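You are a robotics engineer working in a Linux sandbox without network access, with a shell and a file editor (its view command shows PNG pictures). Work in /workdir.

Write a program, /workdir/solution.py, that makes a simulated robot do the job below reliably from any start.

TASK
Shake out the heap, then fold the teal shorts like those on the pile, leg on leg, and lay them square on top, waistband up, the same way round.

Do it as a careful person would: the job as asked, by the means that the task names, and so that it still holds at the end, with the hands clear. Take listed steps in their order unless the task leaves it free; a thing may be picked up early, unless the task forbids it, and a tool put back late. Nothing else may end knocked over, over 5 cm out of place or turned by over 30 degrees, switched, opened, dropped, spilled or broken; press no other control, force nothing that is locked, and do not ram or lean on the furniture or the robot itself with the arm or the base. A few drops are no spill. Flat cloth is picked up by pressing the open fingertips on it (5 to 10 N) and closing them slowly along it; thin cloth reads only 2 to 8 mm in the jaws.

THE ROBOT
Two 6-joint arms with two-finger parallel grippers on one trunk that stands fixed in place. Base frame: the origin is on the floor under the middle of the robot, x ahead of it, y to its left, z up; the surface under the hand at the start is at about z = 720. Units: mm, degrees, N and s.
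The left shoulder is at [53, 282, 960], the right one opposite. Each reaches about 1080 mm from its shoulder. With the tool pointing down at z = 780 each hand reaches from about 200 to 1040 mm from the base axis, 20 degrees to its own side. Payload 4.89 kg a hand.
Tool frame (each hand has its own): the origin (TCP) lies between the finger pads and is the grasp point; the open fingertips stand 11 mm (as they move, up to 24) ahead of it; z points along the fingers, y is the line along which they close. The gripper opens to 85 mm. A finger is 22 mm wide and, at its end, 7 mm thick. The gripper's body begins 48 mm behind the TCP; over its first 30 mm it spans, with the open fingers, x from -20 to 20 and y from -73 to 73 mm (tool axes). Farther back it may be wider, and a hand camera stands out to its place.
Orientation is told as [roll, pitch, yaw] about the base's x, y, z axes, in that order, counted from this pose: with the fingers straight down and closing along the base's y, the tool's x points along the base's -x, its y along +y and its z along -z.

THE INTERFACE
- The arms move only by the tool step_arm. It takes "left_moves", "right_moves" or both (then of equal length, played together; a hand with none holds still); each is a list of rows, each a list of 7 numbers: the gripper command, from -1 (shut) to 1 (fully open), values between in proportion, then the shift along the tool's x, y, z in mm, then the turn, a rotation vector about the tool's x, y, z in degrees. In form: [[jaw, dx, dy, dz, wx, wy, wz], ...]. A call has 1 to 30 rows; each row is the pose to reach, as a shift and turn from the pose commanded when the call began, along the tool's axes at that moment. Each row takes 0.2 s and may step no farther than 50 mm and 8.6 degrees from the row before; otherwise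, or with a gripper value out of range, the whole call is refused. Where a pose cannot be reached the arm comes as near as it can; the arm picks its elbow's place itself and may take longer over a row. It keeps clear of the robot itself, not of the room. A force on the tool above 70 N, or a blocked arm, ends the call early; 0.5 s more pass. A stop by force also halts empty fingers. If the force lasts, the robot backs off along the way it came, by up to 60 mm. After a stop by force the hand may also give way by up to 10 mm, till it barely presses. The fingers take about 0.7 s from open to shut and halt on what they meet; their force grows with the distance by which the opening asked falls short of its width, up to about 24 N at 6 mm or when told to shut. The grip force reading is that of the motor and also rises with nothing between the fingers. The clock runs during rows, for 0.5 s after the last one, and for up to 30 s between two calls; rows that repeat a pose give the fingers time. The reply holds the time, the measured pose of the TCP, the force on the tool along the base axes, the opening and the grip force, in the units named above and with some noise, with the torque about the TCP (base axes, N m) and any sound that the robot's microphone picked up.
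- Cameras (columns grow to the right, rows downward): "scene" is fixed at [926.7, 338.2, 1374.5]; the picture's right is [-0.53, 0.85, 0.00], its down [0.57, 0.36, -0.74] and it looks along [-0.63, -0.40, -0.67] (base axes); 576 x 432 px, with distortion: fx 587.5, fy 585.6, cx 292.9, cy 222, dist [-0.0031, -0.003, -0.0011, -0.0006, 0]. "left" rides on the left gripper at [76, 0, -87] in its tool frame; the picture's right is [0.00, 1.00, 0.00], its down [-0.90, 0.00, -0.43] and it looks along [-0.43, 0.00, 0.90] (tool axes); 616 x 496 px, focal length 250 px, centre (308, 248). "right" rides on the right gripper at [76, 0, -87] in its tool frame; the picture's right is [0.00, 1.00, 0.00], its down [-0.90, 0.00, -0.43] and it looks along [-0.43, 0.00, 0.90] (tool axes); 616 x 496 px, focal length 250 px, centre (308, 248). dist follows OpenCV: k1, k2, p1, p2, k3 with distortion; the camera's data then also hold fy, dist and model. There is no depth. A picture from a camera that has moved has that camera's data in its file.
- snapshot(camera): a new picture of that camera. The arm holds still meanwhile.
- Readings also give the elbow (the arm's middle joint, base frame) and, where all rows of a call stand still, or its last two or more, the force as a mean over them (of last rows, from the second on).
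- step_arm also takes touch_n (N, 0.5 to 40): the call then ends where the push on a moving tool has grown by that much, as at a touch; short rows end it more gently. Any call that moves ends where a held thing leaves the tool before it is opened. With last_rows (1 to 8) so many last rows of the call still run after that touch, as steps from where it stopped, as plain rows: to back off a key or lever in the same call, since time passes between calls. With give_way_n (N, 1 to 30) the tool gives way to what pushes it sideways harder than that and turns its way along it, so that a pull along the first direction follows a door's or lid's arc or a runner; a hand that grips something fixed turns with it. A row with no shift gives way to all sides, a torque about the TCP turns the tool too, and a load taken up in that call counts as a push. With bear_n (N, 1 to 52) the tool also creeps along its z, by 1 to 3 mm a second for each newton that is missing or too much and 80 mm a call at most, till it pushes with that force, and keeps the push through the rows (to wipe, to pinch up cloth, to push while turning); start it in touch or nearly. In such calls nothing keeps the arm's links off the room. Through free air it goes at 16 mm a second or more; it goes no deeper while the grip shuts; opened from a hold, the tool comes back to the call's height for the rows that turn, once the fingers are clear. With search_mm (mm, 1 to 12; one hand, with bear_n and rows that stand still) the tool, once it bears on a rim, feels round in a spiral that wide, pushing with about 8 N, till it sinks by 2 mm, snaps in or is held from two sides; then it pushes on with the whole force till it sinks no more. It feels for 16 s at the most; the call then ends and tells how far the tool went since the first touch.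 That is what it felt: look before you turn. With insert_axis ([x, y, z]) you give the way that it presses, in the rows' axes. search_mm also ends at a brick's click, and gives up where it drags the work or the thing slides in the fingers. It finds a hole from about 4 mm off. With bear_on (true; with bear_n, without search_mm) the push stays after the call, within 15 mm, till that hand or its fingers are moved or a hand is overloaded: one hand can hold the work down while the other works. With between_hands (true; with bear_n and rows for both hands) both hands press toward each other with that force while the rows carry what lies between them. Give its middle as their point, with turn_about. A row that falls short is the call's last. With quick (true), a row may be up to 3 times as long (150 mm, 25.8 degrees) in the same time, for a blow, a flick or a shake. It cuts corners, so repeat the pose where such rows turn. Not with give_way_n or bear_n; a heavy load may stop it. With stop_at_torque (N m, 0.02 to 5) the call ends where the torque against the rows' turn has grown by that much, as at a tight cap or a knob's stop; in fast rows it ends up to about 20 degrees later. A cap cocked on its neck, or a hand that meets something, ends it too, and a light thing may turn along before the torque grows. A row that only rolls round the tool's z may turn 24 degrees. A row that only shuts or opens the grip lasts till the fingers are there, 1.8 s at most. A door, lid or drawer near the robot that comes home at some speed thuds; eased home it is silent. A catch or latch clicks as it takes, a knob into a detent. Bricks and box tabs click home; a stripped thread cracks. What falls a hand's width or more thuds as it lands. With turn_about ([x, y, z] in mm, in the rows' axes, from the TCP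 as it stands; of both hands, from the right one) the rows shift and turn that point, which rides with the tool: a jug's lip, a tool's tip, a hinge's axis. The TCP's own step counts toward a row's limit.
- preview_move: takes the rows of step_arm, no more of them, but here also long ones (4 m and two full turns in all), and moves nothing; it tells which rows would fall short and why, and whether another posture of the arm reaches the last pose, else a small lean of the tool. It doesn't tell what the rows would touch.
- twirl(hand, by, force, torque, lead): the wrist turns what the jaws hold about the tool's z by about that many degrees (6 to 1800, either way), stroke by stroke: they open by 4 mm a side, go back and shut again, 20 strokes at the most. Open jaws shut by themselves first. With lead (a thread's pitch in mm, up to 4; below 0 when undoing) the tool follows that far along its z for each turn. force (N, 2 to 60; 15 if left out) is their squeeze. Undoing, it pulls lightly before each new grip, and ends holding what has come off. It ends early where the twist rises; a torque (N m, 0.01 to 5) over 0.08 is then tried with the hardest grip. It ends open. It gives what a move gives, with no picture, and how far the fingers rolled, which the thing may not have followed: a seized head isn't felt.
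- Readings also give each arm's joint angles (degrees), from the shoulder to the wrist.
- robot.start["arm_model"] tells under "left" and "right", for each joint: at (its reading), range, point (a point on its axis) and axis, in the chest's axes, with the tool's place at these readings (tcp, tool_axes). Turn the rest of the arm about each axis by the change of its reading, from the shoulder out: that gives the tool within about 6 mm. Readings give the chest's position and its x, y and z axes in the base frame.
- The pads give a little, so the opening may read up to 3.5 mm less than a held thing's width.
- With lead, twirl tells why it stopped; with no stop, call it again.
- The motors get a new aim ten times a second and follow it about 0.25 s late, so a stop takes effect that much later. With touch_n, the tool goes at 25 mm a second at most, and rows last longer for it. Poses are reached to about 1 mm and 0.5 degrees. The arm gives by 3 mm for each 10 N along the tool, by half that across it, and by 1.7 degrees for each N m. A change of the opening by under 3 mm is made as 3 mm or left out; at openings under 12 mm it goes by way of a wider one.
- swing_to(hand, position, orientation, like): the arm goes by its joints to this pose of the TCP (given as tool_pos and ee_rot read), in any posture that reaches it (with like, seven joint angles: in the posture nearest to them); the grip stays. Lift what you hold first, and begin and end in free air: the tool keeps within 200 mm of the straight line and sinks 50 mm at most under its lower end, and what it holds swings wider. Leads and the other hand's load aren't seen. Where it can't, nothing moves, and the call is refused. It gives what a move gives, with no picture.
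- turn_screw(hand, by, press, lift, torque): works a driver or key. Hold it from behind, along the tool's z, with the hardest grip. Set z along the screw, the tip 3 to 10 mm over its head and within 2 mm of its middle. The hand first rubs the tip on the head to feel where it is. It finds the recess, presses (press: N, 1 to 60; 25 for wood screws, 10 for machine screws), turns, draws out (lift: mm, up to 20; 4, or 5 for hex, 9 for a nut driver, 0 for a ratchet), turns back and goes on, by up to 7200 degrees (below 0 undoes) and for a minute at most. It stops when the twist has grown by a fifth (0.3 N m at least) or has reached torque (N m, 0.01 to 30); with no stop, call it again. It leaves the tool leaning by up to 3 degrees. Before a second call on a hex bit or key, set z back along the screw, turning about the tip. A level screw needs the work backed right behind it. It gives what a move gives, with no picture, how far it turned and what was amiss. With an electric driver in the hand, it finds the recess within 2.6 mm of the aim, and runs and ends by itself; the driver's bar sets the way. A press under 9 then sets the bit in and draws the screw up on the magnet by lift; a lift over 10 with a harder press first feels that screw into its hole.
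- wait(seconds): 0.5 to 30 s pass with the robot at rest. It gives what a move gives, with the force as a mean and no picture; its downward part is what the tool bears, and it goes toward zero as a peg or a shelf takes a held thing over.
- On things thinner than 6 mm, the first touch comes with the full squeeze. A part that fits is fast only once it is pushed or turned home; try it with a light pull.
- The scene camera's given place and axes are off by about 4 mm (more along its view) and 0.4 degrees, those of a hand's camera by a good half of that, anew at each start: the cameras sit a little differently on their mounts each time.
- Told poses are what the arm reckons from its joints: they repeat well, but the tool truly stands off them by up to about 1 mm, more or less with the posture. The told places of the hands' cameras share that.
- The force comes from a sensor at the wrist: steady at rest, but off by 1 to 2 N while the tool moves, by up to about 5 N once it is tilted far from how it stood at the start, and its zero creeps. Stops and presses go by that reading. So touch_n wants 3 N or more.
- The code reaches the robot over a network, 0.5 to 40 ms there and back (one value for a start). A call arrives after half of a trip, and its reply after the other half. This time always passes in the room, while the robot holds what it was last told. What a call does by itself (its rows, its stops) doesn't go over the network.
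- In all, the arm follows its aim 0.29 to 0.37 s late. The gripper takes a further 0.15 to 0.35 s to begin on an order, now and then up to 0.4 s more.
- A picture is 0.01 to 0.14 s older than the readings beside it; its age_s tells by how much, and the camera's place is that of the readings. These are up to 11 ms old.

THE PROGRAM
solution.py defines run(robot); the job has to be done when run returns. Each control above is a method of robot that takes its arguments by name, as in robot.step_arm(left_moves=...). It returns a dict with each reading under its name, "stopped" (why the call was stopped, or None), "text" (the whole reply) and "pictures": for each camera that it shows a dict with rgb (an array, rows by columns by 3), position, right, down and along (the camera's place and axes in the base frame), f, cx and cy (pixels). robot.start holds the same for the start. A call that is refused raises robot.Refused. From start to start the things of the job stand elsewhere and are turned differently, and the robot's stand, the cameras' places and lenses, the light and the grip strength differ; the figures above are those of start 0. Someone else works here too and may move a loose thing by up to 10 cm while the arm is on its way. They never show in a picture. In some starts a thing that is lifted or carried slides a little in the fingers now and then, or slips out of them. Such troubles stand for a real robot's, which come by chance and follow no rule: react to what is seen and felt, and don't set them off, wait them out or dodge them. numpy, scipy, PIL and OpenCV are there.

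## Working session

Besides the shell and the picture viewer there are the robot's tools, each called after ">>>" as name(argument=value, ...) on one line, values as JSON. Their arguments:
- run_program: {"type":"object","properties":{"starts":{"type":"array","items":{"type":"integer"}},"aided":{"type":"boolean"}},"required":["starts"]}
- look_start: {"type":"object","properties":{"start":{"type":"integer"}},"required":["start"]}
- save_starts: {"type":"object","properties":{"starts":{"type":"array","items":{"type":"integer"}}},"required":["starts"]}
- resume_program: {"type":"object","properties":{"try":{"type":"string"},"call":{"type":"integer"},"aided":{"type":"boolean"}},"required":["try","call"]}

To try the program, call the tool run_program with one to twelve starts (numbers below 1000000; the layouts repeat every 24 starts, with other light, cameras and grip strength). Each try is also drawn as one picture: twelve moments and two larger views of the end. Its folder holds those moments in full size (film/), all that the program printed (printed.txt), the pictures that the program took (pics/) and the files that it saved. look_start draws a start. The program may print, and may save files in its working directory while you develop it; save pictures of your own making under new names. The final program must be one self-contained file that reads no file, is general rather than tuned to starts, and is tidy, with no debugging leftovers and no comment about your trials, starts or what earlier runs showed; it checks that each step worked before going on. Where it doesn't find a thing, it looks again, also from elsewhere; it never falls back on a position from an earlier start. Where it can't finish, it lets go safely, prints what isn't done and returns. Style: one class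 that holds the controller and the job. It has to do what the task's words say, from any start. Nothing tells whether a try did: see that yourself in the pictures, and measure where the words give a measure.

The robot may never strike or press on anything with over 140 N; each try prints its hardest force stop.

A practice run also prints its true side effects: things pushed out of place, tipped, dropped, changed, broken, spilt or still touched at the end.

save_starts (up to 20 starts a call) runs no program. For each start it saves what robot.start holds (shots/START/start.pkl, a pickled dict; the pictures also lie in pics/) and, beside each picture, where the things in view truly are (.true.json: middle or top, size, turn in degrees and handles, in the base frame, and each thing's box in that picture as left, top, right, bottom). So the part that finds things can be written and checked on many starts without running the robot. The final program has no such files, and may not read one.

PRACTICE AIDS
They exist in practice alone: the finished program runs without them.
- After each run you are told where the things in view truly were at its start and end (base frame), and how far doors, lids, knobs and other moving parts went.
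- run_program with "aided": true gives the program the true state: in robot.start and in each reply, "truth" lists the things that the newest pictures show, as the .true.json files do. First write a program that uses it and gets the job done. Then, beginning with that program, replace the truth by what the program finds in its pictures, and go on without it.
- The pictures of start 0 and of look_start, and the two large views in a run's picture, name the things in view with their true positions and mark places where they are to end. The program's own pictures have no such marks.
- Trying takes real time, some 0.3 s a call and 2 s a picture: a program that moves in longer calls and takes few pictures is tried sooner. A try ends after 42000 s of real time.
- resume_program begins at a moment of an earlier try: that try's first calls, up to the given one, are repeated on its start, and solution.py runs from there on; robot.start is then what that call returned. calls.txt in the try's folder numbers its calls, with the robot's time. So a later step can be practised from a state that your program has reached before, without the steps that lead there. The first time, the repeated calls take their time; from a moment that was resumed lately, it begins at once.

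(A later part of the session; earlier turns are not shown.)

View /workdir/pics/m.png

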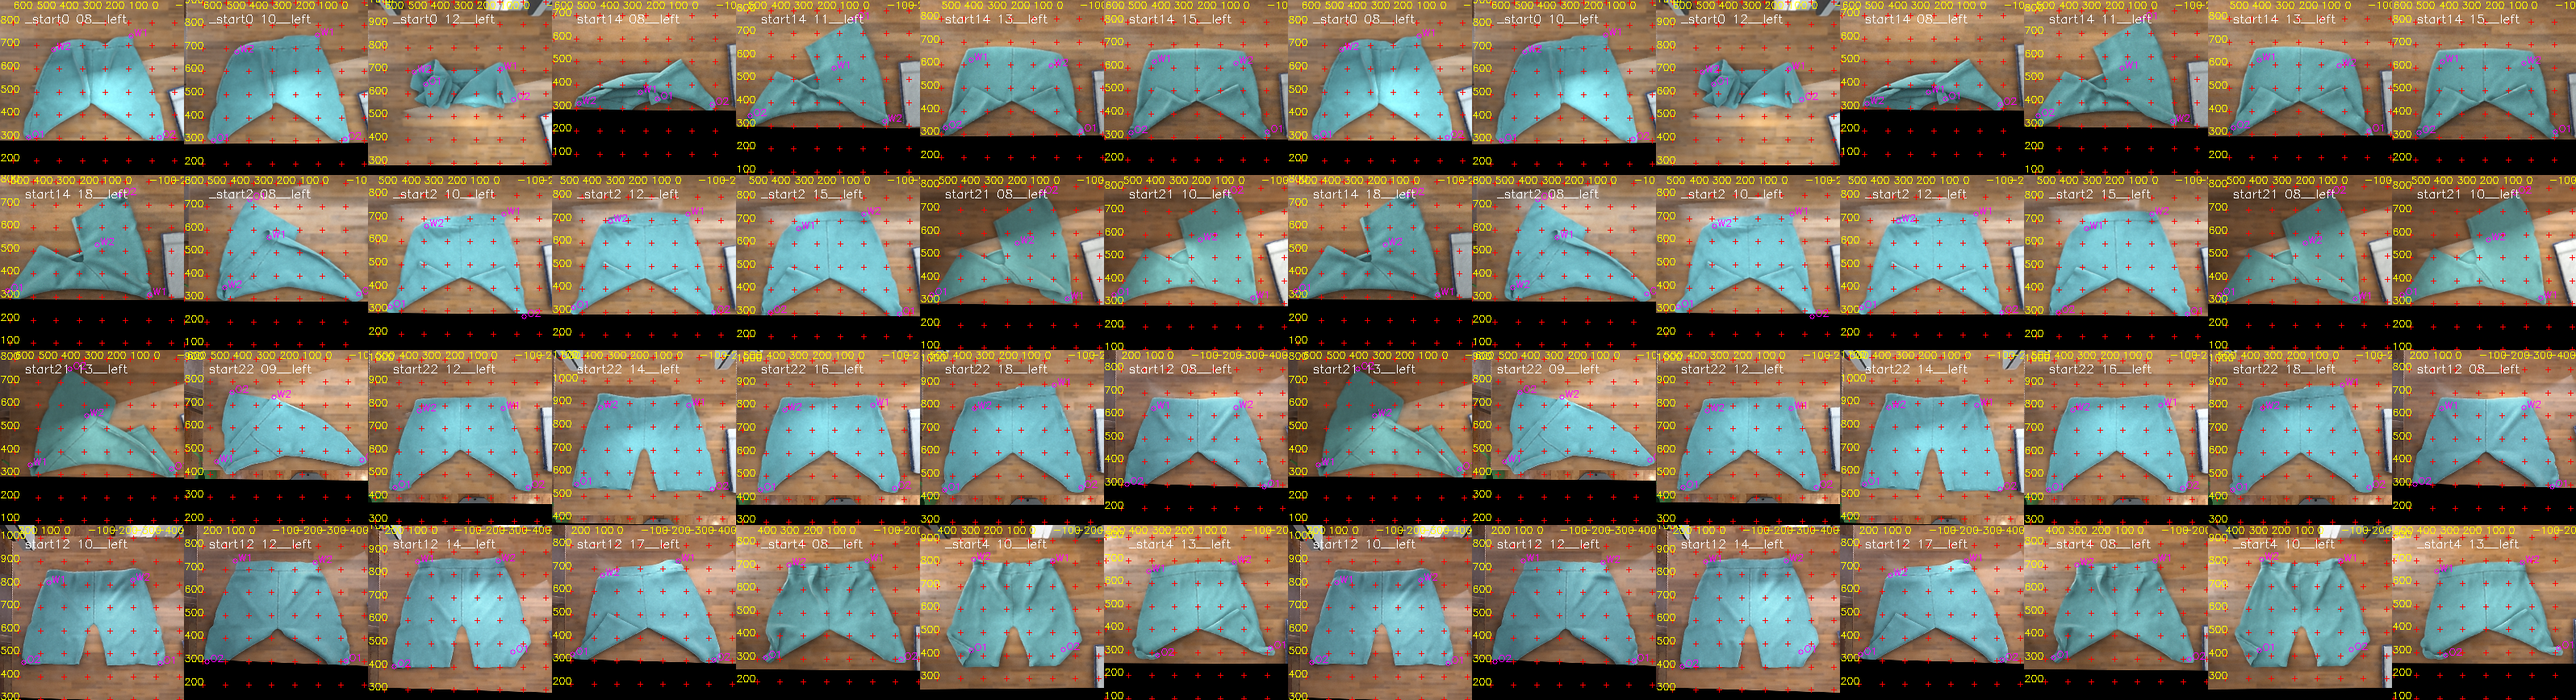

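```bash
cd /workdir; ls dev runs | head -100; wc -l dev/main.py; cat dev/main.py | sed -n 1,420p
```

```text
dev:
base.py
cls.py
common.py
cv.py
dig.py
e1.py
e10.py
e11.py
e2.py
e3.py
e4.py
e5.py
e6.py
e7.py
e8.py
e9.py
ed.py
fin.py
half.py
hook.py
lg.sh
main.py
main_v1.py
main_v2.py
mock.py
mont.py
om.py
p1.py
seg.py
show.sh
t1.py
t2.py
tab.py
v.sh
v1.py
viz.py
x1.py
x2.py
x3.py
x4.py
zoom.py

runs:
002_start1
004_start0
005_start0
006_start0
006_start5
007_start0
007_start10
007_start20
007_start23
007_start5
007_start8
008_start0
009_start0
009_start1
009_start10
009_start11
009_start2
009_start3
009_start4
009_start5
009_start6
009_start7
009_start8
009_start9
010_start11
011_start11
012_start11
013_start11
014_start24
014_start25
014_start26
014_start27
014_start28
014_start29
014_start30
014_start31
014_start32
014_start33
014_start34
014_start35
015_start36
015_start42
015_start43
015_start46
016_start36
016_start37
016_start42
016_start43
016_start45
016_start46
017_start1
017_start2
017_start4
017_start6
017_start7
017_start9
869 dev/main.py
"""Shake out the teal shorts, fold them like the pairs on the pile and lay them on top.

The heap is lifted and shaken, and the hands take its lowest corner in turn until they hold both
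legs. Laid down like that, the shorts show their waistband; by it they are shaken again and laid
flat. They are folded leg on leg, picked up along the cross fold and drawn onto the pile.
Lengths are in mm and angles in degrees, in the robot's base frame.
"""
import cv2
import numpy as np
from scipy.ndimage import binary_fill_holes
from scipy.optimize import least_squares
from scipy.spatial import cKDTree
from scipy.spatial.transform import Rotation

HANDS = ("left", "right")
SIDE = {"left": 1, "right": -1}
OTHER = {"left": "right", "right": "left"}
UP = np.array([0.0, 0.0, 1.0])

# The robot and its table.
TABLE_Z = 720.0
SHELF_X = 160.0
SHOULDER_Z = 960.0
ARM_AXIS = {"left": np.array([60.0, 420.0]), "right": np.array([60.0, -420.0])}
CAMERA_IN_TOOL = np.array([76.0, 0.0, -87.0])
FINGERTIP = 24.0
OPEN = 85.0
# Outer corners of a hand's body, camera and wrist in its tool frame.
HAND_BODY = np.array([(x, side * y, z) for side in (1, -1)
                      for x, y, z in ((22, 75, -48), (-22, 75, -48), (100, 25, -87), (60, 60, -200), (-60, 60, -200))])
# Furniture beside the table stands up to about this level.
FURNITURE_Z = TABLE_Z + 215.0

# Half of the flat shorts, as (up from the waist, out from the centre seam), and the whole of them.
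HALF = np.array([(0, 0), (0, 183), (-40, 184), (-70, 203), (-165, 243), (-265, 274), (-465, 303),
                 (-465, 52), (-285, 10)], float)
FLAT = np.vstack([HALF[1:], HALF[:0:-1] * (1, -1)])
WAIST, LENGTH, HEM, CROTCH, CROSS_FOLD = 183.0, 465.0, 303.0, 285.0, 250.0
# A folded pair, as (from the cross fold to the waistband, out from the centre fold).
FOLDED = np.array([(0, 0), (266, -3), (265, 185), (225, 187), (195, 205), (196, 281), (183, 298),
                   (57, 289), (0, 271)], float)
PILE_Z = TABLE_Z + 31.0
# Where the left and the right hand hold the cross fold, out from the centre fold.
GRIPS = (25.0, 245.0)


def side_seam(down):
    """How far out from the centre seam the side edge lies, this far below the waist."""
    return np.interp(down, -HALF[1:7, 0], HALF[1:7, 1])


def direction(angle):
    return np.array([np.cos(np.radians(angle)), np.sin(np.radians(angle))])


def heading(vector):
    return np.degrees(np.arctan2(vector[1], vector[0]))


def wrap(angle):
    return (angle + 180) % 360 - 180


def at(xy, z):
    return np.array([xy[0], xy[1], z], float)


def tool(yaw, lean=0.0, toward=None):
    """Tool axes with the fingers down, then swung by `lean` to the heading `toward` (or `yaw`)."""
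    axis = at(direction((yaw if toward is None else toward) - 90), 0)
    turn = Rotation.from_rotvec(axis * lean, degrees=True) * Rotation.from_euler("z", yaw, degrees=True)
    return turn.as_matrix() @ np.diag([-1.0, 1.0, -1.0])


def yaw_of(axes):
    return heading((axes[1, 1], -axes[0, 1]))


def span(hand, position, axes):
    """How far out from the shoulder, and how far above it, the forearm ends in this pose."""
    wrist = position - 242 * axes[:, 2]
    offset = wrist[:2] - ARM_AXIS[hand]
    radius = max(np.linalg.norm(offset), 134.0)
    pan = heading(offset) + SIDE[hand] * np.degrees(np.arcsin(133.3 / radius))
    link = np.cross(axes[:, 2], at(direction(pan + 90), 0))
    link *= 100 / np.linalg.norm(link)
    return np.sqrt(radius ** 2 - 133.3 ** 2) - link[:2] @ direction(pan), wrist[2] - link[2] - SHOULDER_Z


def within_reach(hand, position, axes):
    out, up = span(hand, position, axes)
    return out > 180 and np.hypot(out, up) < 788


def leaning(hand, position, yaw):
    """Tool axes with this yaw, as upright as the arm's reach allows."""
    offset = position[:2] - ARM_AXIS[hand]
    toward = heading(offset) + (180 if np.linalg.norm(offset) < 350 else 0)
    for lean in range(0, 91, 2):
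        axes = tool(yaw, lean, toward)
        if within_reach(hand, position, axes):
            break
    return axes


def fingertips_at(hand, tip, yaw, least=0, level=True, pitch=0.0):
    """The pose with the shut fingertips at `tip`, leaning outward as the reach demands.

    With `level` it leans only about the fingers' closing line; `pitch` swings them toward the robot.
    """
    swing = Rotation.from_euler("y", pitch, degrees=True).as_matrix()
    toward = heading(tip[:2] - ARM_AXIS[hand])
    if level:
        toward = yaw if abs(wrap(toward - yaw)) < 90 else yaw + 180
    inward = not level and not pitch and np.linalg.norm(tip[:2] - ARM_AXIS[hand]) < 350
    for lean in range(least, 70, 3):
        axes = swing @ tool(yaw, -lean if inward else lean, toward)
        position = tip - FINGERTIP * axes[:, 2]
        out, up = span(hand, position, axes)
        if np.hypot(out, up) < 788 and (out > 180 or not inward):
            break
    return position, axes


def project(picture, points):
    """Pixel columns and rows of points, and whether they are in view and clear of the fingers."""
    offset = points - picture["position"]
    depth = np.maximum(offset @ picture["along"], 1.0)
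    across = picture["f"] * (offset @ picture["right"]) / depth
    down = picture["f"] * (offset @ picture["down"]) / depth
    column, row = across + picture["cx"], down + picture["cy"]
    clear = (down < 22) | ((abs(across) < 70) & (down < 135))
    seen = clear & (row > 1) & (column > 1) & (column < picture["rgb"].shape[1] - 2)
    return column.astype(np.float32), row.astype(np.float32), seen


def log_colour(picture):
    return np.log(cv2.GaussianBlur(picture["rgb"].astype(np.float32), (0, 0), 0.7) + 6)


def tealness(picture):
    """Above zero where a pixel has the colour of the shorts, in light or shade."""
    red, green, blue = np.moveaxis(log_colour(picture), -1, 0)
    bluer = blue - green
    return (green - red - np.maximum(bluer, 0) - np.maximum(bluer - 0.12, 0)
            - np.maximum(-bluer - 0.08, 0) - 0.17)


def largest(mask):
    count, labels, stats, _ = cv2.connectedComponentsWithStats(mask.astype(np.uint8))
    return labels == 1 + np.argmax(stats[1:, cv2.CC_STAT_AREA]) if count > 1 else mask


def grid(centre, reach, cell):
    """Points of a square grid, with x down the rows and y along the columns."""
    steps = np.arange(-reach, reach + cell, cell, dtype=float)
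    return np.stack(np.meshgrid(centre[0] + steps, centre[1] + steps, indexing="ij"), -1)


def sample(picture, image, points, z):
    """What `image` shows at grid points on the level z, and where that can be seen."""
    column, row, seen = project(picture, np.dstack([points, np.full(points.shape[:2], z)]))
    return cv2.remap(image, column, row, cv2.INTER_LINEAR), seen


def place(shape, origin, angle):
    """Base-frame points of a shape given as (along the heading `angle`, to the right of it)."""
    return origin + np.asarray(shape, float) @ np.array([direction(angle), direction(angle - 90)])


def local(points, origin, angle):
    """The inverse of place()."""
    return (points - origin) @ np.array([direction(angle), direction(angle - 90)]).T


def fill(polygon, points):
    """The grid points that lie within a polygon."""
    cell = points[1, 0, 0] - points[0, 0, 0]
    corners = np.round((polygon - points[0, 0])[:, ::-1] / cell * 16).astype(np.int32)
    return cv2.fillPoly(np.zeros(points.shape[:2], np.uint8), [corners], 1, shift=4) > 0


def extreme(points, angle):
    """The corner of a set of points that stands out farthest to this heading."""
    reach = points @ direction(angle)
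    return points[reach > reach.max() - 3].mean(0) + 1.5 * direction(angle)


def tip_near(cloth, point):
    """The tip of the cloth next to a point on its edge, and the heading it points to."""
    distance = np.linalg.norm(cloth - point, axis=1)
    distance -= distance.min()
    angle = heading(point - cloth[distance < 60].mean(0))
    return extreme(cloth[distance < 40], angle), angle


def outline(cloth):
    return cloth[cKDTree(cloth).query_ball_point(cloth, 2.5, return_length=True) < 5]


def fit_shape(shape, cloth, origin, angle):
    """The (origin, angle) of the shape that fits the cloth best, and the largest gap between their outlines."""
    rim, sides = outline(cloth), np.roll(shape, -1, 0) - shape

    def gaps(pose):
        offsets = local(rim, pose[:2], pose[2])[:, None] - shape
        parts = np.clip((offsets * sides).sum(-1) / (sides ** 2).sum(-1), 0, 1)
        return np.linalg.norm(offsets - parts[..., None] * sides, axis=-1).min(1)

    pose = least_squares(gaps, [*origin, angle], loss="soft_l1", f_scale=4.0, max_nfev=60).x
    missing = cKDTree(rim).query(place(shape, pose[:2], pose[2]))[0]
    return pose[:2], pose[2], max(gaps(pose).max(), missing.max())


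class ShortsFolder:
    """The controller of both arms, and the job. A step that goes wrong raises RuntimeError."""

    def __init__(self, robot):
        self.robot = robot
        self.reading = robot.start
        self.position, self.axes, self.gap = {}, {}, {}
        for hand in HANDS:
            self.adopt_measured_pose(hand)
            self.gap[hand] = OPEN if self.reading[hand + "_width"] > 20 else 0.0
        self.near, self.far, self.left_edge = SHELF_X, np.inf, np.inf
        self.pile = None
        self.bench = None
        self.steps = []

    # ------------------------------------------------------------------ moving

    def adopt_measured_pose(self, hand):
        self.position[hand] = np.array(self.reading[hand + "_tool_pos"], float)
        turn = Rotation.from_euler("xyz", self.reading[hand + "_ee_rot"], degrees=True)
        self.axes[hand] = turn.as_matrix() @ tool(0)

    def rows(self, tracks):
        """The step_arm arguments for tracks of (position, axes, gap)."""
        moves = {}
        for hand, track in tracks.items():
            back = self.axes[hand].T
            moves[hand + "_moves"] = [
                [gap / OPEN * 2 - 1, *(back @ (position - self.position[hand])).tolist(),
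                 *Rotation.from_matrix(back @ axes).as_rotvec(degrees=True).tolist()]
                for position, axes, gap in track]
        return moves

    def clear(self, position, axes):
        """Whether a hand in this pose keeps off the table and off what stands beside it."""
        body = position + HAND_BODY @ axes.T
        low = np.vstack([body[body[:, 2] < FURNITURE_Z], position + FINGERTIP * axes[:, 2]])
        inside = low[:, 0].max() < self.far - 10 and low[:, 1].max() < self.left_edge + 25
        return body[:, 2].min() > TABLE_Z + 12 and (inside or low[:, 2].min() > FURNITURE_Z)

    def play(self, tracks, **options):
        """Run tracks of equal length, one row for each pose, and check that they were followed."""
        if not all(self.clear(position, axes) for track in tracks.values() for position, axes, _ in track):
            raise RuntimeError("a hand would come too near to the furniture")
        for first in range(0, len(next(iter(tracks.values()))), 30):
            part = {hand: track[first:first + 30] for hand, track in tracks.items()}
            self.reading = self.robot.step_arm(**self.rows(part), **options)
            stopped = self.reading["stopped"]
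            feeling = "bear_n" in options or "touch_n" in options
            short = "out of reach" in self.reading["text"]
            for hand, track in part.items():
                self.position[hand], self.axes[hand], self.gap[hand] = track[-1]
                missed = np.linalg.norm(self.position[hand] - self.reading[hand + "_tool_pos"]) > 25
                short = short or (missed and not options)
            if stopped or feeling or short:
                for hand in HANDS if stopped else part:
                    self.adopt_measured_pose(hand)
            if stopped and "touch_n" not in options:
                raise RuntimeError(stopped)
            if short:
                raise RuntimeError("an arm fell short of its goal")

    def waypoints(self, goals):
        """Complete goals, given as (position[, yaw or axes[, gap]]) or lists of those."""
        goals = {hand: goal if isinstance(goal, list) else [goal] for hand, goal in goals.items()}
        count = max(map(len, goals.values()))
        paths = {}
        for hand, goal in goals.items():
            axes, gap, paths[hand] = self.axes[hand], self.gap[hand], []
            for position, *rest in goal + goal[-1:] * (count - len(goal)):
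                position = np.array(position, float)
                if rest:
                    axes = rest[0] if np.ndim(rest[0]) else leaning(hand, position, rest[0])
                gap = rest[1] if len(rest) > 1 else gap
                paths[hand].append((position, axes, gap))
        return paths

    def move(self, goals, step=47.0, **options):
        """Take the hands through their waypoints together, along straight lines."""
        paths = self.waypoints(goals)
        last = {hand: (self.position[hand], self.axes[hand]) for hand in paths}
        tracks = {hand: [] for hand in paths}
        for stage in zip(*paths.values()):
            legs, count = {}, 1
            for hand, (position, axes, gap) in zip(paths, stage):
                shift = position - last[hand][0]
                turn = Rotation.from_matrix(last[hand][1].T @ axes).as_rotvec()
                legs[hand] = (*last[hand], shift, turn, gap)
                last[hand] = position, axes
                count = max(count, np.linalg.norm(shift) / step, np.degrees(np.linalg.norm(turn)) / 8)
            for part in np.linspace(0, 1, int(np.ceil(count)) + 1)[1:]:
                for hand, (position, axes, shift, turn, gap) in legs.items():
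                    turned = axes @ Rotation.from_rotvec(turn * part).as_matrix()
                    tracks[hand].append((position + shift * part, turned, gap))
        self.play(tracks, **options)

    def can(self, goals):
        """Whether the arms would get through these waypoints, clear of the room and of the robot itself."""
        paths = self.waypoints(goals)
        return (all(self.clear(position, axes) for path in paths.values() for position, axes, _ in path)
                and "fall short" not in self.robot.preview_move(**self.rows(paths))["text"])

    def first_possible(self, choices):
        for goals in choices:
            if self.can(goals):
                return goals
        raise RuntimeError("the arms can't reach the place")

    def set_gap(self, hands, gap):
        self.move({hand: (self.position[hand], self.axes[hand], gap) for hand in hands})

    def holds(self, hand, least=0.35):
        return self.gap[hand] == 0 and self.reading[hand + "_width"] > least

    def check_hold(self, hands, least=0.35):
        if not all(self.holds(hand, least) for hand in hands):
            raise RuntimeError("there is no cloth between the fingers")

    def grip_at(self, hand, xy, yaws):
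        """The (xy, axes) of a pinch with the first of these yaws that can be reached with level fingertips."""
        for yaw in yaws:
            for lean in sorted(range(-36, 37, 3), key=abs):
                axes = tool(yaw, lean)
                low, high = (at(xy, TABLE_Z + height) - 17 * axes[:, 2] for height in (5, 75))
                if within_reach(hand, low, axes) and within_reach(hand, high, axes) and self.clear(low, axes):
                    return xy, axes
        raise RuntimeError("a corner of the shorts is out of reach")

    def pinch(self, spots, gap, z=TABLE_Z):
        """Press the fingertips on flat cloth, at (xy, axes) for each hand, and shut them."""
        def above(height):
            return {hand: (at(xy, z + height) - 17 * axes[:, 2], axes, gap) for hand, (xy, axes) in spots.items()}

        if z == TABLE_Z and any(self.gap_to_pile(xy) < gap / 2 for xy, _ in spots.values()):
            raise RuntimeError("a corner of the shorts lies at the pile")
        self.move({hand: [above(75)[hand], above(28)[hand], above(9)[hand]] for hand in spots})
        self.play({hand: [(self.position[hand], self.axes[hand], width) for width in (gap, gap, 0.0)]
                   for hand in spots}, bear_n=7.5)
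        if not all(self.holds(hand, 1.3) for hand in spots):
            self.release(list(spots), gap)
            raise RuntimeError("the fingers did not catch the cloth")

    def shake(self, hands, times=3, stroke=(0, 0, -145)):
        if min(self.reading[hand + "_tool_pos"][2] for hand in hands) < TABLE_Z + 400:
            raise RuntimeError("the hands are too low to shake")
        self.play({hand: [(self.position[hand] + shift, self.axes[hand], 0.0) for shift in (stroke, 0) * times]
                   for hand in hands}, quick=True)
        self.check_hold(hands)

    def release(self, hands, gap=50.0):
        """Open the fingers and draw them up out of the cloth."""
        self.set_gap(hands, gap)
        self.move({hand: (self.position[hand] + 110 * UP, self.lifted_axes(hand, 110)) for hand in hands})

    def lifted_axes(self, hand, rise):
        """The present tool axes, or ones that lean more where those can't be kept that much higher."""
        position, axes = self.position[hand] + rise * UP, self.axes[hand]
        return axes if within_reach(hand, position, axes) else leaning(hand, position, yaw_of(axes))

    def rest(self, hand):
        """A pose beside the work area and out of the other camera's way."""
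        y = self.bench[1] + 420 if hand == "left" else self.bench[1] - 520
        return np.array([480.0, y, TABLE_Z + 400]), 0.0, OPEN

    def let_go(self):
        """Put down on the bench whatever the hands still hold, and take them out of the way."""
        holders = [hand for hand in HANDS if self.holds(hand)]
        spots = {hand: self.bench + (-LENGTH / 2, SIDE[hand] * 110) for hand in holders}
        ways_out = [{hand: (self.position[hand] + (x, SIDE[hand] * y, z), self.lifted_axes(hand, z),
                            0.0 if hand in holders else 50.0) for hand in HANDS}
                    for x, y, z in ((0, 0, 120), (120, 0, 80), (60, 80, 80), (-80, 0, 80))]
        steps = (
            lambda: self.move(self.first_possible(ways_out), step=25),
            lambda: self.move({hand: [(at(spots[hand], TABLE_Z + height), 0.0) for height in (450, 450, 120)]
                               if hand in holders else self.rest(hand) for hand in HANDS}),
            lambda: self.release(HANDS, OPEN),
            lambda: self.move({hand: self.rest(hand) for hand in HANDS}))
        for step in steps:
            try:
                step()
            except (RuntimeError, self.robot.Refused) as trouble:
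                print("While letting go:", trouble)

    # ------------------------------------------------------------------ seeing

    def look(self, goals, *cameras):
        """Move, come to rest and take a picture with each of these hands."""
        self.move({hand: path + path[-1:] for hand, path in self.waypoints(goals).items()})
        return [self.robot.snapshot(camera=hand)["pictures"][hand] for hand in cameras]

    @staticmethod
    def viewpoint(hand, target, distance, yaw=0.0):
        """A pose that has `target` in the middle of the camera's clear field, as nearly from above as may be."""
        toward = heading(target - ARM_AXIS[hand])
        for lean in range(0, 50, 3):
            axes = tool(yaw, lean, toward)
            sight = axes @ np.array([-0.08, 0.0, 1.0])
            position = at(target, TABLE_Z) - distance * sight - axes @ CAMERA_IN_TOOL
            if np.hypot(*span(hand, position, axes)) < 770:
                break
        return position, axes, OPEN

    def cloth(self, picture, z=TABLE_Z + 6):
        """The table's points that the shorts cover in this picture."""
        points = grid(self.bench - (200, 0), 700, 2)
        score, seen = sample(picture, tealness(picture), points, z)
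```

```bash
cd /workdir; sed -n 420,869p dev/main.py
```

```text
        score, seen = sample(picture, tealness(picture), points, z)
        on_table = ((points[..., 0] > self.near - 30) & (points[..., 0] < self.far + 30)
                    & (points[..., 1] < self.left_edge + 30))
        cloth = points[binary_fill_holes(largest((score > 0) & seen & on_table))]
        if len(cloth) < 2000:
            raise RuntimeError("the shorts are out of sight")
        return cloth

    def look_at_bench(self, offset=0.0, distance=640):
        """The cloth on the bench as the left camera sees it, while the right one checks on the pile."""
        views = {"left": self.viewpoint("left", self.bench - (LENGTH / 2 + 50, offset), distance), "right": self.pile_view()}
        left, right = self.look(views, *HANDS)
        self.find_pile([right], self.pile_centre(), 400, self.pile[1] + np.arange(-30, 31, 10))
        return self.cloth(left)

    def pile_view(self):
        return self.viewpoint("right", self.pile_centre(), 500)

    def find_heap(self):
        """Roughly where the heap lies: from the first pictures, else by looking around."""
        points = grid((620, 0), 560, 8)

        def spot(pictures):
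            for name, picture in pictures.items():
                column, row, seen = project(picture, np.dstack([points, np.full(points.shape[:2], TABLE_Z + 45)]))
                teal = cv2.remap(tealness(picture), column, row, cv2.INTER_LINEAR, borderValue=-1) > 0
                patch = largest(teal & (points[..., 0] > 250) & (seen | (name == "scene")))
                if patch.sum() * 64 > 12000:
                    return points[patch].mean(0)

        heap = spot(self.robot.start["pictures"])
        for x in (520, 760):
            if heap is None:
                views = {hand: self.viewpoint(hand, np.array([x, SIDE[hand] * 300]), 600) for hand in HANDS}
                heap = spot(dict(zip(HANDS, self.look(views, *HANDS))))
        if heap is None:
            raise RuntimeError("the teal shorts were not found")
        return heap

    def measure_table(self, first, second, inside):
        """The table's edges: only its top looks the same from two places."""
        points = grid((700, inside[1] + 300), 700, 4)
        slopes, usable = [], points[..., 1] > inside[1] + 100
        for picture in (first, second):
            shade, seen = sample(picture, log_colour(picture).mean(-1), points, TABLE_Z)
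            slope = np.stack(np.gradient(cv2.GaussianBlur(shade, (0, 0), 0.9)), -1)
            slopes.append(slope / (np.linalg.norm(slope, axis=-1, keepdims=True) + 0.003))
            usable &= seen
        same = (slopes[0] * slopes[1] - 0.23 * (slopes[0] ** 2 + slopes[1] ** 2)).sum(-1) * usable - 0.001
        xs, ys = points[:, 0, 0], points[0, :, 1]
        middle = np.searchsorted(xs, inside[0])
        along = np.cumsum(same[:, ys < inside[1] + 380].sum(1))
        near, far = np.argmin(along[:middle]), middle + np.argmax(along[middle:])
        left = np.argmax(np.cumsum(same[near:far].sum(0)))
        self.near, self.far, self.left_edge = max(xs[near] + 5, SHELF_X), xs[far] - 5, ys[left] - 12
        return self.far - self.near > LENGTH + 100 and self.left_edge > inside[1] + 150

    def fit_pile(self, pictures, centre, reach, angles, cell):
        """The best (match, corner, heading) of a folded pair's outline on the grey in the pictures."""
        points = grid(centre, reach, cell)
        votes, views = np.zeros((2, *points.shape[:2]), np.float32)
        for picture in pictures:
            colour, seen = sample(picture, log_colour(picture), points, PILE_Z)
            teal = sample(picture, tealness(picture), points, PILE_Z)[0] > -0.03
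            seen &= cv2.dilate(teal.astype(np.uint8), np.ones((5, 5), np.uint8)) == 0
            warmth, light = colour[..., 0] - colour[..., 2], colour[..., 1]
            if seen.any():
                wood = np.percentile(warmth[seen], 80)
                grey = np.minimum((wood - 0.42 - warmth) / 0.15, (light - np.median(light[seen]) + 0.35) / 0.2)
                votes += np.clip(grey, -1, 1) * seen
                views += seen
        votes /= np.maximum(views, 1)
        window, best = grid((0, 0), 240, cell), (-1.0, None, None)
        for angle in angles:
            corner = -place([(130, 145)], 0, angle)[0]
            inner = fill(place(FOLDED, corner, angle), window).astype(np.uint8)
            rim = cv2.distanceTransform(1 - inner, cv2.DIST_L2, 3) * cell < 25
            body = cv2.distanceTransform(inner, cv2.DIST_L2, 3) * cell > 25
            weights = np.where(inner, np.where(body, 0.3, 1.0), -1.0 * rim).astype(np.float32)
            match = cv2.matchTemplate(votes, weights / abs(weights).sum(), cv2.TM_CCORR)
            row, column = np.unravel_index(np.argmax(match), match.shape)
            if match[row, column] > best[0]:
                best = float(match[row, column]), points[row, column] + 240 + corner, float(angle)
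        return best

    def find_pile(self, pictures, centre, reach, angles):
        """Update the pile's pose (the corner where its folds meet, the heading of its waistband) if it shows."""
        _, corner, angle = self.fit_pile(pictures, centre, reach, angles, 8)
        centre = place([(130, 145)], corner, angle)[0]
        match, corner, angle = self.fit_pile(pictures, centre, 260, angle + np.arange(-6, 6.1, 1), 2)
        if match > 0.6:
            self.pile = corner, wrap(angle)
        return match > 0.6

    def pile_centre(self):
        return place([(130, 145)], *self.pile)[0]

    def gap_to_pile(self, xy):
        """How far a point lies outside the pile's outline; below zero within it."""
        return -cv2.pointPolygonTest(place(FOLDED, *self.pile).astype(np.float32), tuple(map(float, xy)), True)

    def survey(self):
        """Find the heap, the table and the pile, and choose where to lay the shorts flat."""
        heap = self.find_heap()
        for shift in (0, -110, 110):
            lefts, rights = zip(*(self.look(
                {"left": self.viewpoint("left", np.array([x + shift, heap[1] + 350 + y]), 620, -90),
                 "right": self.viewpoint("right", np.array([x + shift - 120, heap[1] - 420 + y]), 600)}, *HANDS)
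                for x, y in ((540, 0), (680, 110))))
            if self.measure_table(*lefts, heap) and self.find_pile(rights, heap - (130, 330), 560, range(0, 360, 10)):
                self.choose_bench()
                return heap
        raise RuntimeError("the table or the pile was not found")

    def choose_bench(self):
        """Set where the middle of the waist is to lie: beside the pile, with the legs toward the robot."""
        beside_pile = place(FOLDED, *self.pile)[:, 1].max() + HEM + 35
        y = max(min(beside_pile + 15, 200), beside_pile, min(60, self.left_edge - HEM - 50))
        in_reach = ARM_AXIS["right"][0] + np.sqrt(max(1000 ** 2 - (y - WAIST + 20 - ARM_AXIS["right"][1]) ** 2, 0))
        x = max(min(max(self.near + LENGTH + 50, 850), in_reach), self.near + LENGTH + 20)
        self.bench = np.array([min(x, self.far - 85), y], float)

    # ------------------------------------------------------------------ shaking out

    def pick_up(self, hand, spot):
        """Take hold of the top of the heap, with as few layers as may be."""
        for _ in range(3):
            goals = {hand: self.viewpoint(hand, spot, 520), OTHER[hand]: self.rest(OTHER[hand])}
            cloth = self.cloth(*self.look(goals, hand), TABLE_Z + 40)
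            moved = np.linalg.norm(cloth.mean(0) - spot)
            spot = cloth[np.argmin(np.linalg.norm(cloth - cloth.mean(0), axis=1))]
            if moved < 80:
                break
        above = at(spot, TABLE_Z + 170), 0.0
        for height in (82, 58, None):
            self.move({hand: [(*above, OPEN), (at(spot, TABLE_Z + (height or 70)), 0.0, OPEN if height else 60.0)]})
            if height:
                self.set_gap([hand], 0.0)
            else:
                self.move({hand: (at(spot, TABLE_Z + 10), 0.0)}, touch_n=4)
                self.play({hand: [(self.position[hand], self.axes[hand], gap) for gap in (60.0, 60.0, 0.0)]}, bear_n=6)
            if self.holds(hand):
                self.move({hand: above})
            if self.holds(hand):
                return
        raise RuntimeError("the heap could not be picked up")

    def shake_and_trail(self, hand):
        """Shake the shorts from one hand and trail them over the table, so that their lowest tip lies farthest."""
        x, side = self.bench[0] - 140, SIDE[hand]
        sideways = np.sqrt(950 ** 2 - (x - ARM_AXIS[hand][0]) ** 2)
        first = min(side * max(side * self.bench[1] - 400, 420 - sideways), self.left_edge - 60)
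        last = min(first + side * 740, self.left_edge - 100)
        yaw = yaw_of(self.axes[hand])
        top = (x - 60, first + side * 200, TABLE_Z + 830)
        self.move({hand: [(self.position[hand] + 250 * UP, yaw), (top, 0.0)], OTHER[hand]: self.rest(OTHER[hand])})
        self.shake([hand], 4)
        self.move({hand: [((x, first, TABLE_Z + 700), 0.0)] * 3 + [((x, last, TABLE_Z + 190), 0.0)]})

    def far_tip(self, holder):
        """The tip of the trailed shorts that lies farthest from the holder, and the heading it points to."""
        hand, held = OTHER[holder], self.position[holder][:2]
        view = self.viewpoint(hand, held - (0, SIDE[holder] * 480), 480)
        cloth = self.cloth(*self.look({hand: view}, hand), TABLE_Z + 10)
        return tip_near(cloth, cloth[np.argmax(np.linalg.norm(cloth - held, axis=1))])

    def pinch_tips(self, tips):
        """Pinch the corners given as (tip, the heading it points to) for each hand."""
        spots = {}
        for hand, (tip, angle) in tips.items():
            yaw = wrap(angle - SIDE[hand] * 90)
            yaw = yaw if abs(yaw) < 115 else wrap(yaw + 180)
            spots[hand] = self.grip_at(hand, tip - 10 * direction(angle), yaw + np.array([0, 20, -20, 40, -40]))
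        self.pinch(spots, 50.0)

    def shake_out(self, spot=None, cloth=None):
        """Shake the shorts out from corner to corner, beginning at the heap's top or at an end of the cloth."""
        holder = "left" if self.bench[1] > -50 else "right"
        if cloth is None:
            self.pick_up(holder, spot)
        else:
            self.move({OTHER[holder]: self.rest(OTHER[holder])})
            self.pinch_tips({holder: tip_near(cloth, extreme(cloth, -SIDE[holder] * 120))})
        for _ in range(5):
            self.shake_and_trail(holder)
            tip = self.far_tip(holder)
            self.check_hold([holder])
            if np.linalg.norm(at(tip[0], TABLE_Z) - self.position[holder]) > 560:
                try:
                    self.pinch_tips({OTHER[holder]: tip})
                except RuntimeError:
                    self.check_hold([holder])
                    continue
                return self.lay_by_ends(570, True)
            self.move({OTHER[holder]: self.rest(OTHER[holder]), holder: (self.position[holder] - 110 * UP, 0.0)})
            self.release([holder], OPEN)
            self.pinch_tips({holder: tip})
        raise RuntimeError("the shorts did not come untangled")

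    def held(self, stages, yaw=0.0):
        """Waypoints of both hands along the bench, for stages of (x, way apart, fingertip height)."""
        return {hand: [fingertips_at(hand, at((x, self.bench[1] + SIDE[hand] * apart / 2), TABLE_Z + height),
                                     -SIDE[hand] * yaw, level=False) for x, apart, height in stages]
                for hand in HANDS}

    def carry(self, goals, step=47.0):
        self.move(goals, step)
        self.check_hold(goals)

    def lay_by_ends(self, width, tangled):
        """Shake the shorts between both hands and draw them toward the robot, meeting the table at a slant."""
        end = max(self.near + 45, 320)
        start = min(end + 580, self.bench[0] + 100, self.far - 55)
        self.carry({hand: (self.position[hand] + 100 * UP, self.lifted_axes(hand, 100)) for hand in HANDS})
        if tangled:
            self.carry(self.held([(end + 180, 300, 716)]))
            self.shake(HANDS, 3, (100, 0, -105))
        self.carry(self.held([(end + 260, width if tangled else width - 120, 640)]))
        self.shake(HANDS)
        height = 520 if tangled else 495
        self.carry(self.held([(start - 150, width, 560), (start, width, height), (start - 170, width, 410),
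                              (end + 110, width, 110), (end, width, 22)]))
        self.release(HANDS)

    @staticmethod
    def ends(cloth):
        """The corners of the cloth that lie nearest to the robot on either side."""
        return {hand: extreme(cloth, SIDE[hand] * 125) for hand in HANDS}

    def legs_apart(self, cloth):
        """Whether the shorts lie with both legs toward the robot: alike on both sides, the crotch between them."""
        left, right = self.ends(cloth).values()
        points = local(cloth, (left + right) / 2, heading(left - right) - 90)
        seam = points[abs(points[:, 1]) < 25, 0]
        mirrored = cKDTree(points).query(points * (1, -1), distance_upper_bound=25)[0] < 25
        return len(seam) > 0 and seam.min() > 70 and np.ptp(seam) > 200 and mirrored.mean() > 0.84

    def lies_across(self, cloth):
        """Whether the shorts lie spread between a leg's corner and the opposite end of the waist."""
        left, right = self.ends(cloth).values()
        return np.linalg.norm(left - right) > 540 and np.ptp(cloth[:, 0]) > 380

    def take_both_legs(self, cloth):
        """Lay the shorts down anew by both legs. If one end was the waist, the other leg lies beyond that end."""
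        corners, across = self.ends(cloth), not self.legs_apart(cloth)
        if across:
            far = extreme(cloth, 0)
            corners[min(HANDS, key=lambda hand: np.linalg.norm(corners[hand] - far))] = far
        self.pinch_tips({hand: tip_near(cloth, corner) for hand, corner in corners.items()})
        self.lay_by_ends(min(np.linalg.norm(corners["left"] - corners["right"]), 570), across)

    # ------------------------------------------------------------------ laying flat

    @staticmethod
    def find_waist(cloth):
        """The heading from the legs to the waist and the waist's two ends, if it lies open on the far side."""
        angle = 0.0
        for _ in range(3):
            left, right = extreme(cloth, angle + 40), extreme(cloth, angle - 40)
            angle = heading(left - right) - 90
        up, across = local(cloth, (left + right) / 2, angle).T
        band = (up > -60) & (up < -25) & (abs(across) < WAIST - 25)
        beyond = (up > 15) | ((up > -35) & (abs(across) > WAIST + 22))
        crotch = max(up[abs(across - out) < 2].min(initial=0) for out in range(-40, 41, 4))
        fits = abs(np.linalg.norm(left - right) - 2 * WAIST) < 35 and abs(angle) < 50 and crotch < 25 - CROTCH
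        if fits and band.sum() * 4 > 0.9 * 35 * 2 * (WAIST - 25) and beyond.sum() * 4 < 400:
            return angle, {"left": left, "right": right}

    def lay_by_waist(self, angle, corners):
        """Lift the shorts by both ends of the waistband, shake them and draw them away from the robot."""
        self.pinch({hand: self.grip_at(hand, place([(-9, SIDE[hand] * 17)], corners[hand], angle)[0],
                                       angle - SIDE[hand] * np.array([90, 70, 50])) for hand in HANDS}, 50.0)
        width = np.linalg.norm(corners["left"] - corners["right"]) - 36
        x, end = (corners["left"][0] + corners["right"][0]) / 2, self.bench[0] - 9
        self.carry(self.held([(x - 70, width, 200), (end - 290, width, 640)], 90))
        self.shake(HANDS)
        starts = max(end - LENGTH - 210, SHELF_X + 45) + np.arange(0, 200, 25)
        self.carry(self.first_possible(
            self.held([(start + 60, width, 520), (start, width, 500), (start, width, 495), (start + 150, width, 420),
                       (min(start + 440, end - 60), width, 100), (end, width, 20)], 90) for start in starts), 40)
        self.release(HANDS)

    # ------------------------------------------------------------------ folding

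    @staticmethod
    def fold_path(hand, source, target, angle, down, skew=0, lean=0, swing=0):
        """The spot to pinch and the arc that take a corner of the left side onto its mate.

        `down` is 1 at the waist and -1 at the hem. The hand is turned by `skew`; it leans outward by
        `lean` at first and by `swing` more on the way, so that one arm passes under the other.
        """
        along, inside = 24 - skew * 0.2, 2 + skew * 0.12
        turn = -down * skew
        start = place([(-down * along, inside)], source, angle)[0]
        end = place([(-down * (along - 3), -inside)], target, angle)[0] + 15 * direction(angle + 90 - turn)
        path = []
        for phase in np.linspace(0, np.pi, 10):
            height = 18 + 0.27 * np.linalg.norm(end - start) * np.sin(phase)
            tip = at(start + (end - start) * (1 - np.cos(phase)) / 2, TABLE_Z + height)
            least = lean * (1 if down > 0 else 1 - phase / np.pi) + swing * np.sin(phase)
            path.append(fingertips_at(hand, tip, angle + turn * np.cos(phase), int(least), level=phase == 0))
        return start, path

    def plan_fold(self, cloth, angle):
        """For each hand the spot to pinch and the path to follow, or None where the arms can't do it."""
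        waist = extreme(cloth, angle + 40), extreme(cloth, angle - 40), angle, 1
        hem = extreme(cloth, angle + 140), extreme(cloth, angle - 140), angle, -1
        for style in ((0, 0, 30), (0, 15, 30), (0, 0, 45), (30, 15, 30), (55, 25, 25), (0, 0, 0)):
            for far_hand in HANDS:
                plan = {far_hand: self.fold_path(far_hand, *waist, lean=24),
                        OTHER[far_hand]: self.fold_path(OTHER[far_hand], *hem, *style)}
                upright = all(path[0][1][2, 2] < -np.cos(np.radians(34)) for _, path in plan.values())
                if upright and self.can({hand: self.entry(hand, path[0]) + path for hand, (_, path) in plan.items()}):
                    return plan

    def entry(self, hand, pose):
        """The way to a pinch on the left side; the right hand comes in low, from its own side."""
        position, axes = pose
        first = position + 80 * UP if hand == "left" else at((position[0], self.bench[1] - 400), TABLE_Z + 180)
        return [(first, axes, 46.0), (position + 55 * UP, axes, 46.0)]

    def draw_leg_in(self, cloth, angle):
        """Swing the left leg toward the right one by its inner corner, to bring its outer corner within reach."""
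        outer = extreme(cloth, angle + 140)
        leg = cloth[np.linalg.norm(cloth - outer, axis=1) < HEM]
        spot = place([(22, -8)], extreme(leg, angle - 140), angle)[0]
        pull = np.clip(np.linalg.norm(outer - ARM_AXIS["right"]) - 960, 60, 220)
        self.move({"right": self.rest("right")})
        self.pinch({"left": self.grip_at("left", spot, [angle])}, 45.0)
        path = [(at(spot + part * pull * direction(angle - 90), TABLE_Z + 55), angle) for part in (0, 1)]
        self.move({"left": path}, step=30)
        self.release(["left"])

    def fold_leg_on_leg(self, cloth, angle):
        """Fold the left half onto the right one."""
        plan = self.plan_fold(cloth, angle)
        if plan is None:
            self.draw_leg_in(cloth, angle)
            plan = self.plan_fold(self.look_at_bench(), angle)
        if plan is None:
            raise RuntimeError("the arms can't reach the left side of the shorts")
        self.move({hand: self.entry(hand, path[0]) for hand, (_, path) in plan.items()})
        self.pinch({hand: (spot, path[0][1]) for hand, (spot, path) in plan.items()}, 46.0)
        self.carry({hand: path[1:] for hand, (_, path) in plan.items()})
        self.release(HANDS)

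    def smooth_edge(self, origin, angle):
        """Stroke the upper leg's side edge outward, where it may have rolled back, while the left hand holds the fold."""
        def pose(hand, down, out, height):
            tip = at(place([(-down, out)], origin, angle)[0], TABLE_Z + height)
            axes = fingertips_at(hand, tip, angle - SIDE[hand] * 90, 15)[1]
            return tip - 11 * axes[:, 2], axes, OPEN

        for down in (270, 110):
            edge = side_seam(down)
            first = max(edge - 100, 130)
            self.move({"left": [pose("left", down, 22, 60), pose("left", down, 22, 8)],
                       "right": [pose("right", down, first, 60), pose("right", down, first, 22)]})
            self.play({"left": [(self.position["left"], self.axes["left"], OPEN)] * 3}, bear_n=6, bear_on=True)
            self.move({"right": [pose("right", down, out, height)
                                 for out, height in ((first, 12), (edge + 12, 12), (edge + 20, 60))]}, step=30)
            self.move({"left": pose("left", down, 22, 60)})

    # ------------------------------------------------------------------ onto the pile

    def pile_path(self, pitch):
        """The hands' waypoints that draw the hanging shorts onto the pile, waistband on top, and then draw back."""
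        corner, angle = self.pile
        paths = {}
        for hand, out in zip(HANDS, GRIPS):
            path = [fingertips_at(hand, at(place([(28 + ahead, out)], corner, angle)[0], PILE_Z + height),
                                  angle - SIDE[hand] * 90, level=False, pitch=pitch * part)
                    for ahead, height, part in ((300, 286, 0), (175, 156, 0.4), (60, 56, 1), (0, 21, 1))]
            position, axes = path[-1]
            back = position - 30 * axes[:, 2] + 25 * UP
            paths[hand] = path + [(back, axes), (back + (130, 0, 60), axes)]
        return paths

    def lay_on_pile(self, origin, angle):
        """Lift the shorts along the cross fold, so that both ends hang down, and draw them onto the pile."""
        spots = dict(zip(HANDS, place([(-CROSS_FOLD, out) for out in GRIPS], origin, angle)))
        self.pinch({hand: self.grip_at(hand, spot, [angle - SIDE[hand] * 90]) for hand, spot in spots.items()}, 70.0)
        self.move({hand: fingertips_at(hand, at(spot, PILE_Z + 300), angle - SIDE[hand] * 90, level=False)
                   for hand, spot in spots.items()})
        known, hover = self.pile, {hand: path[0] for hand, path in self.pile_path(0).items()}
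        self.carry(hover, 30)
        self.find_pile(self.look(hover, *HANDS), self.pile_centre(), 400, known[1] + np.arange(-30, 31, 10))
        if np.linalg.norm(self.pile_centre() - place([(130, 145)], *known)[0]) < 15:
            self.pile = known
        paths = self.first_possible(self.pile_path(pitch) for pitch in (0, 15, 25, 35, 45, 55))
        self.carry({hand: path[:-2] for hand, path in paths.items()}, 40)
        self.set_gap(HANDS, 40.0)
        self.move({hand: path[-2:] for hand, path in paths.items()})

    def measure_result(self):
        """How far the edges of the folded shorts lie from those of the pile, and their gap to the wanted outline."""
        picture, = self.look({"left": self.rest("left"), "right": self.pile_view()}, "right")
        cloth = self.cloth(picture, PILE_Z + 12)
        points = local(cloth, *self.pile)
        edges = np.array([points.min(0) - FOLDED.min(0), points.max(0) - FOLDED.max(0)])
        return edges, fit_shape(FOLDED, cloth, *self.pile)

    # ------------------------------------------------------------------ the job

    def choose_step(self):
        """Look how the shorts lie; returns the name of the step that brings them further, and its arguments."""
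        last = self.steps[-1]
        halved = last in ("fold_leg_on_leg", "smooth_edge", "lay_on_pile")
        cloth = self.look_at_bench(HEM / 2, 520) if halved else self.look_at_bench()
        laid_at = self.bench
        self.choose_bench()
        if halved:
            origin, angle, gap = fit_shape(HALF, cloth, laid_at, 0.0)
            if gap < 30:
                return "smooth_edge" if last == "fold_leg_on_leg" else "lay_on_pile", origin, angle
        if last in ("lay_by_waist", "fold_leg_on_leg"):
            _, angle, gap = fit_shape(FLAT, cloth, laid_at, 0.0)
            if gap < 30:
                return "fold_leg_on_leg", cloth, angle
        since_shaken = self.steps[::-1].index("shake_out")
        if self.legs_apart(cloth) and since_shaken < 5:
            waist = self.find_waist(cloth) if last != "lay_by_waist" else None
            if waist:
                return "lay_by_waist", *waist
            if self.steps[-2:] != ["take_both_legs"] * 2:
                return "take_both_legs", cloth
        elif last == "shake_out" and self.lies_across(cloth):
            return "take_both_legs", cloth
        if np.ptp(cloth[:, 1]) > 450 and self.steps[-3:] != ["shake_out"] * 3:
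            return "shake_out", None, cloth
        return "shake_out", cloth.mean(0)

    def work(self):
        step = "shake_out", self.survey()
        for _ in range(24):
            try:
                name, *arguments = step or self.choose_step()
                self.steps.append(name)
                getattr(self, name)(*arguments)
                if name == "lay_on_pile":
                    self.measure_result()
                    return
            except (RuntimeError, self.robot.Refused) as trouble:
                print("Trying again:", trouble)
                self.let_go()
            step = None


def run(robot):
    ShortsFolder(robot).work()
```

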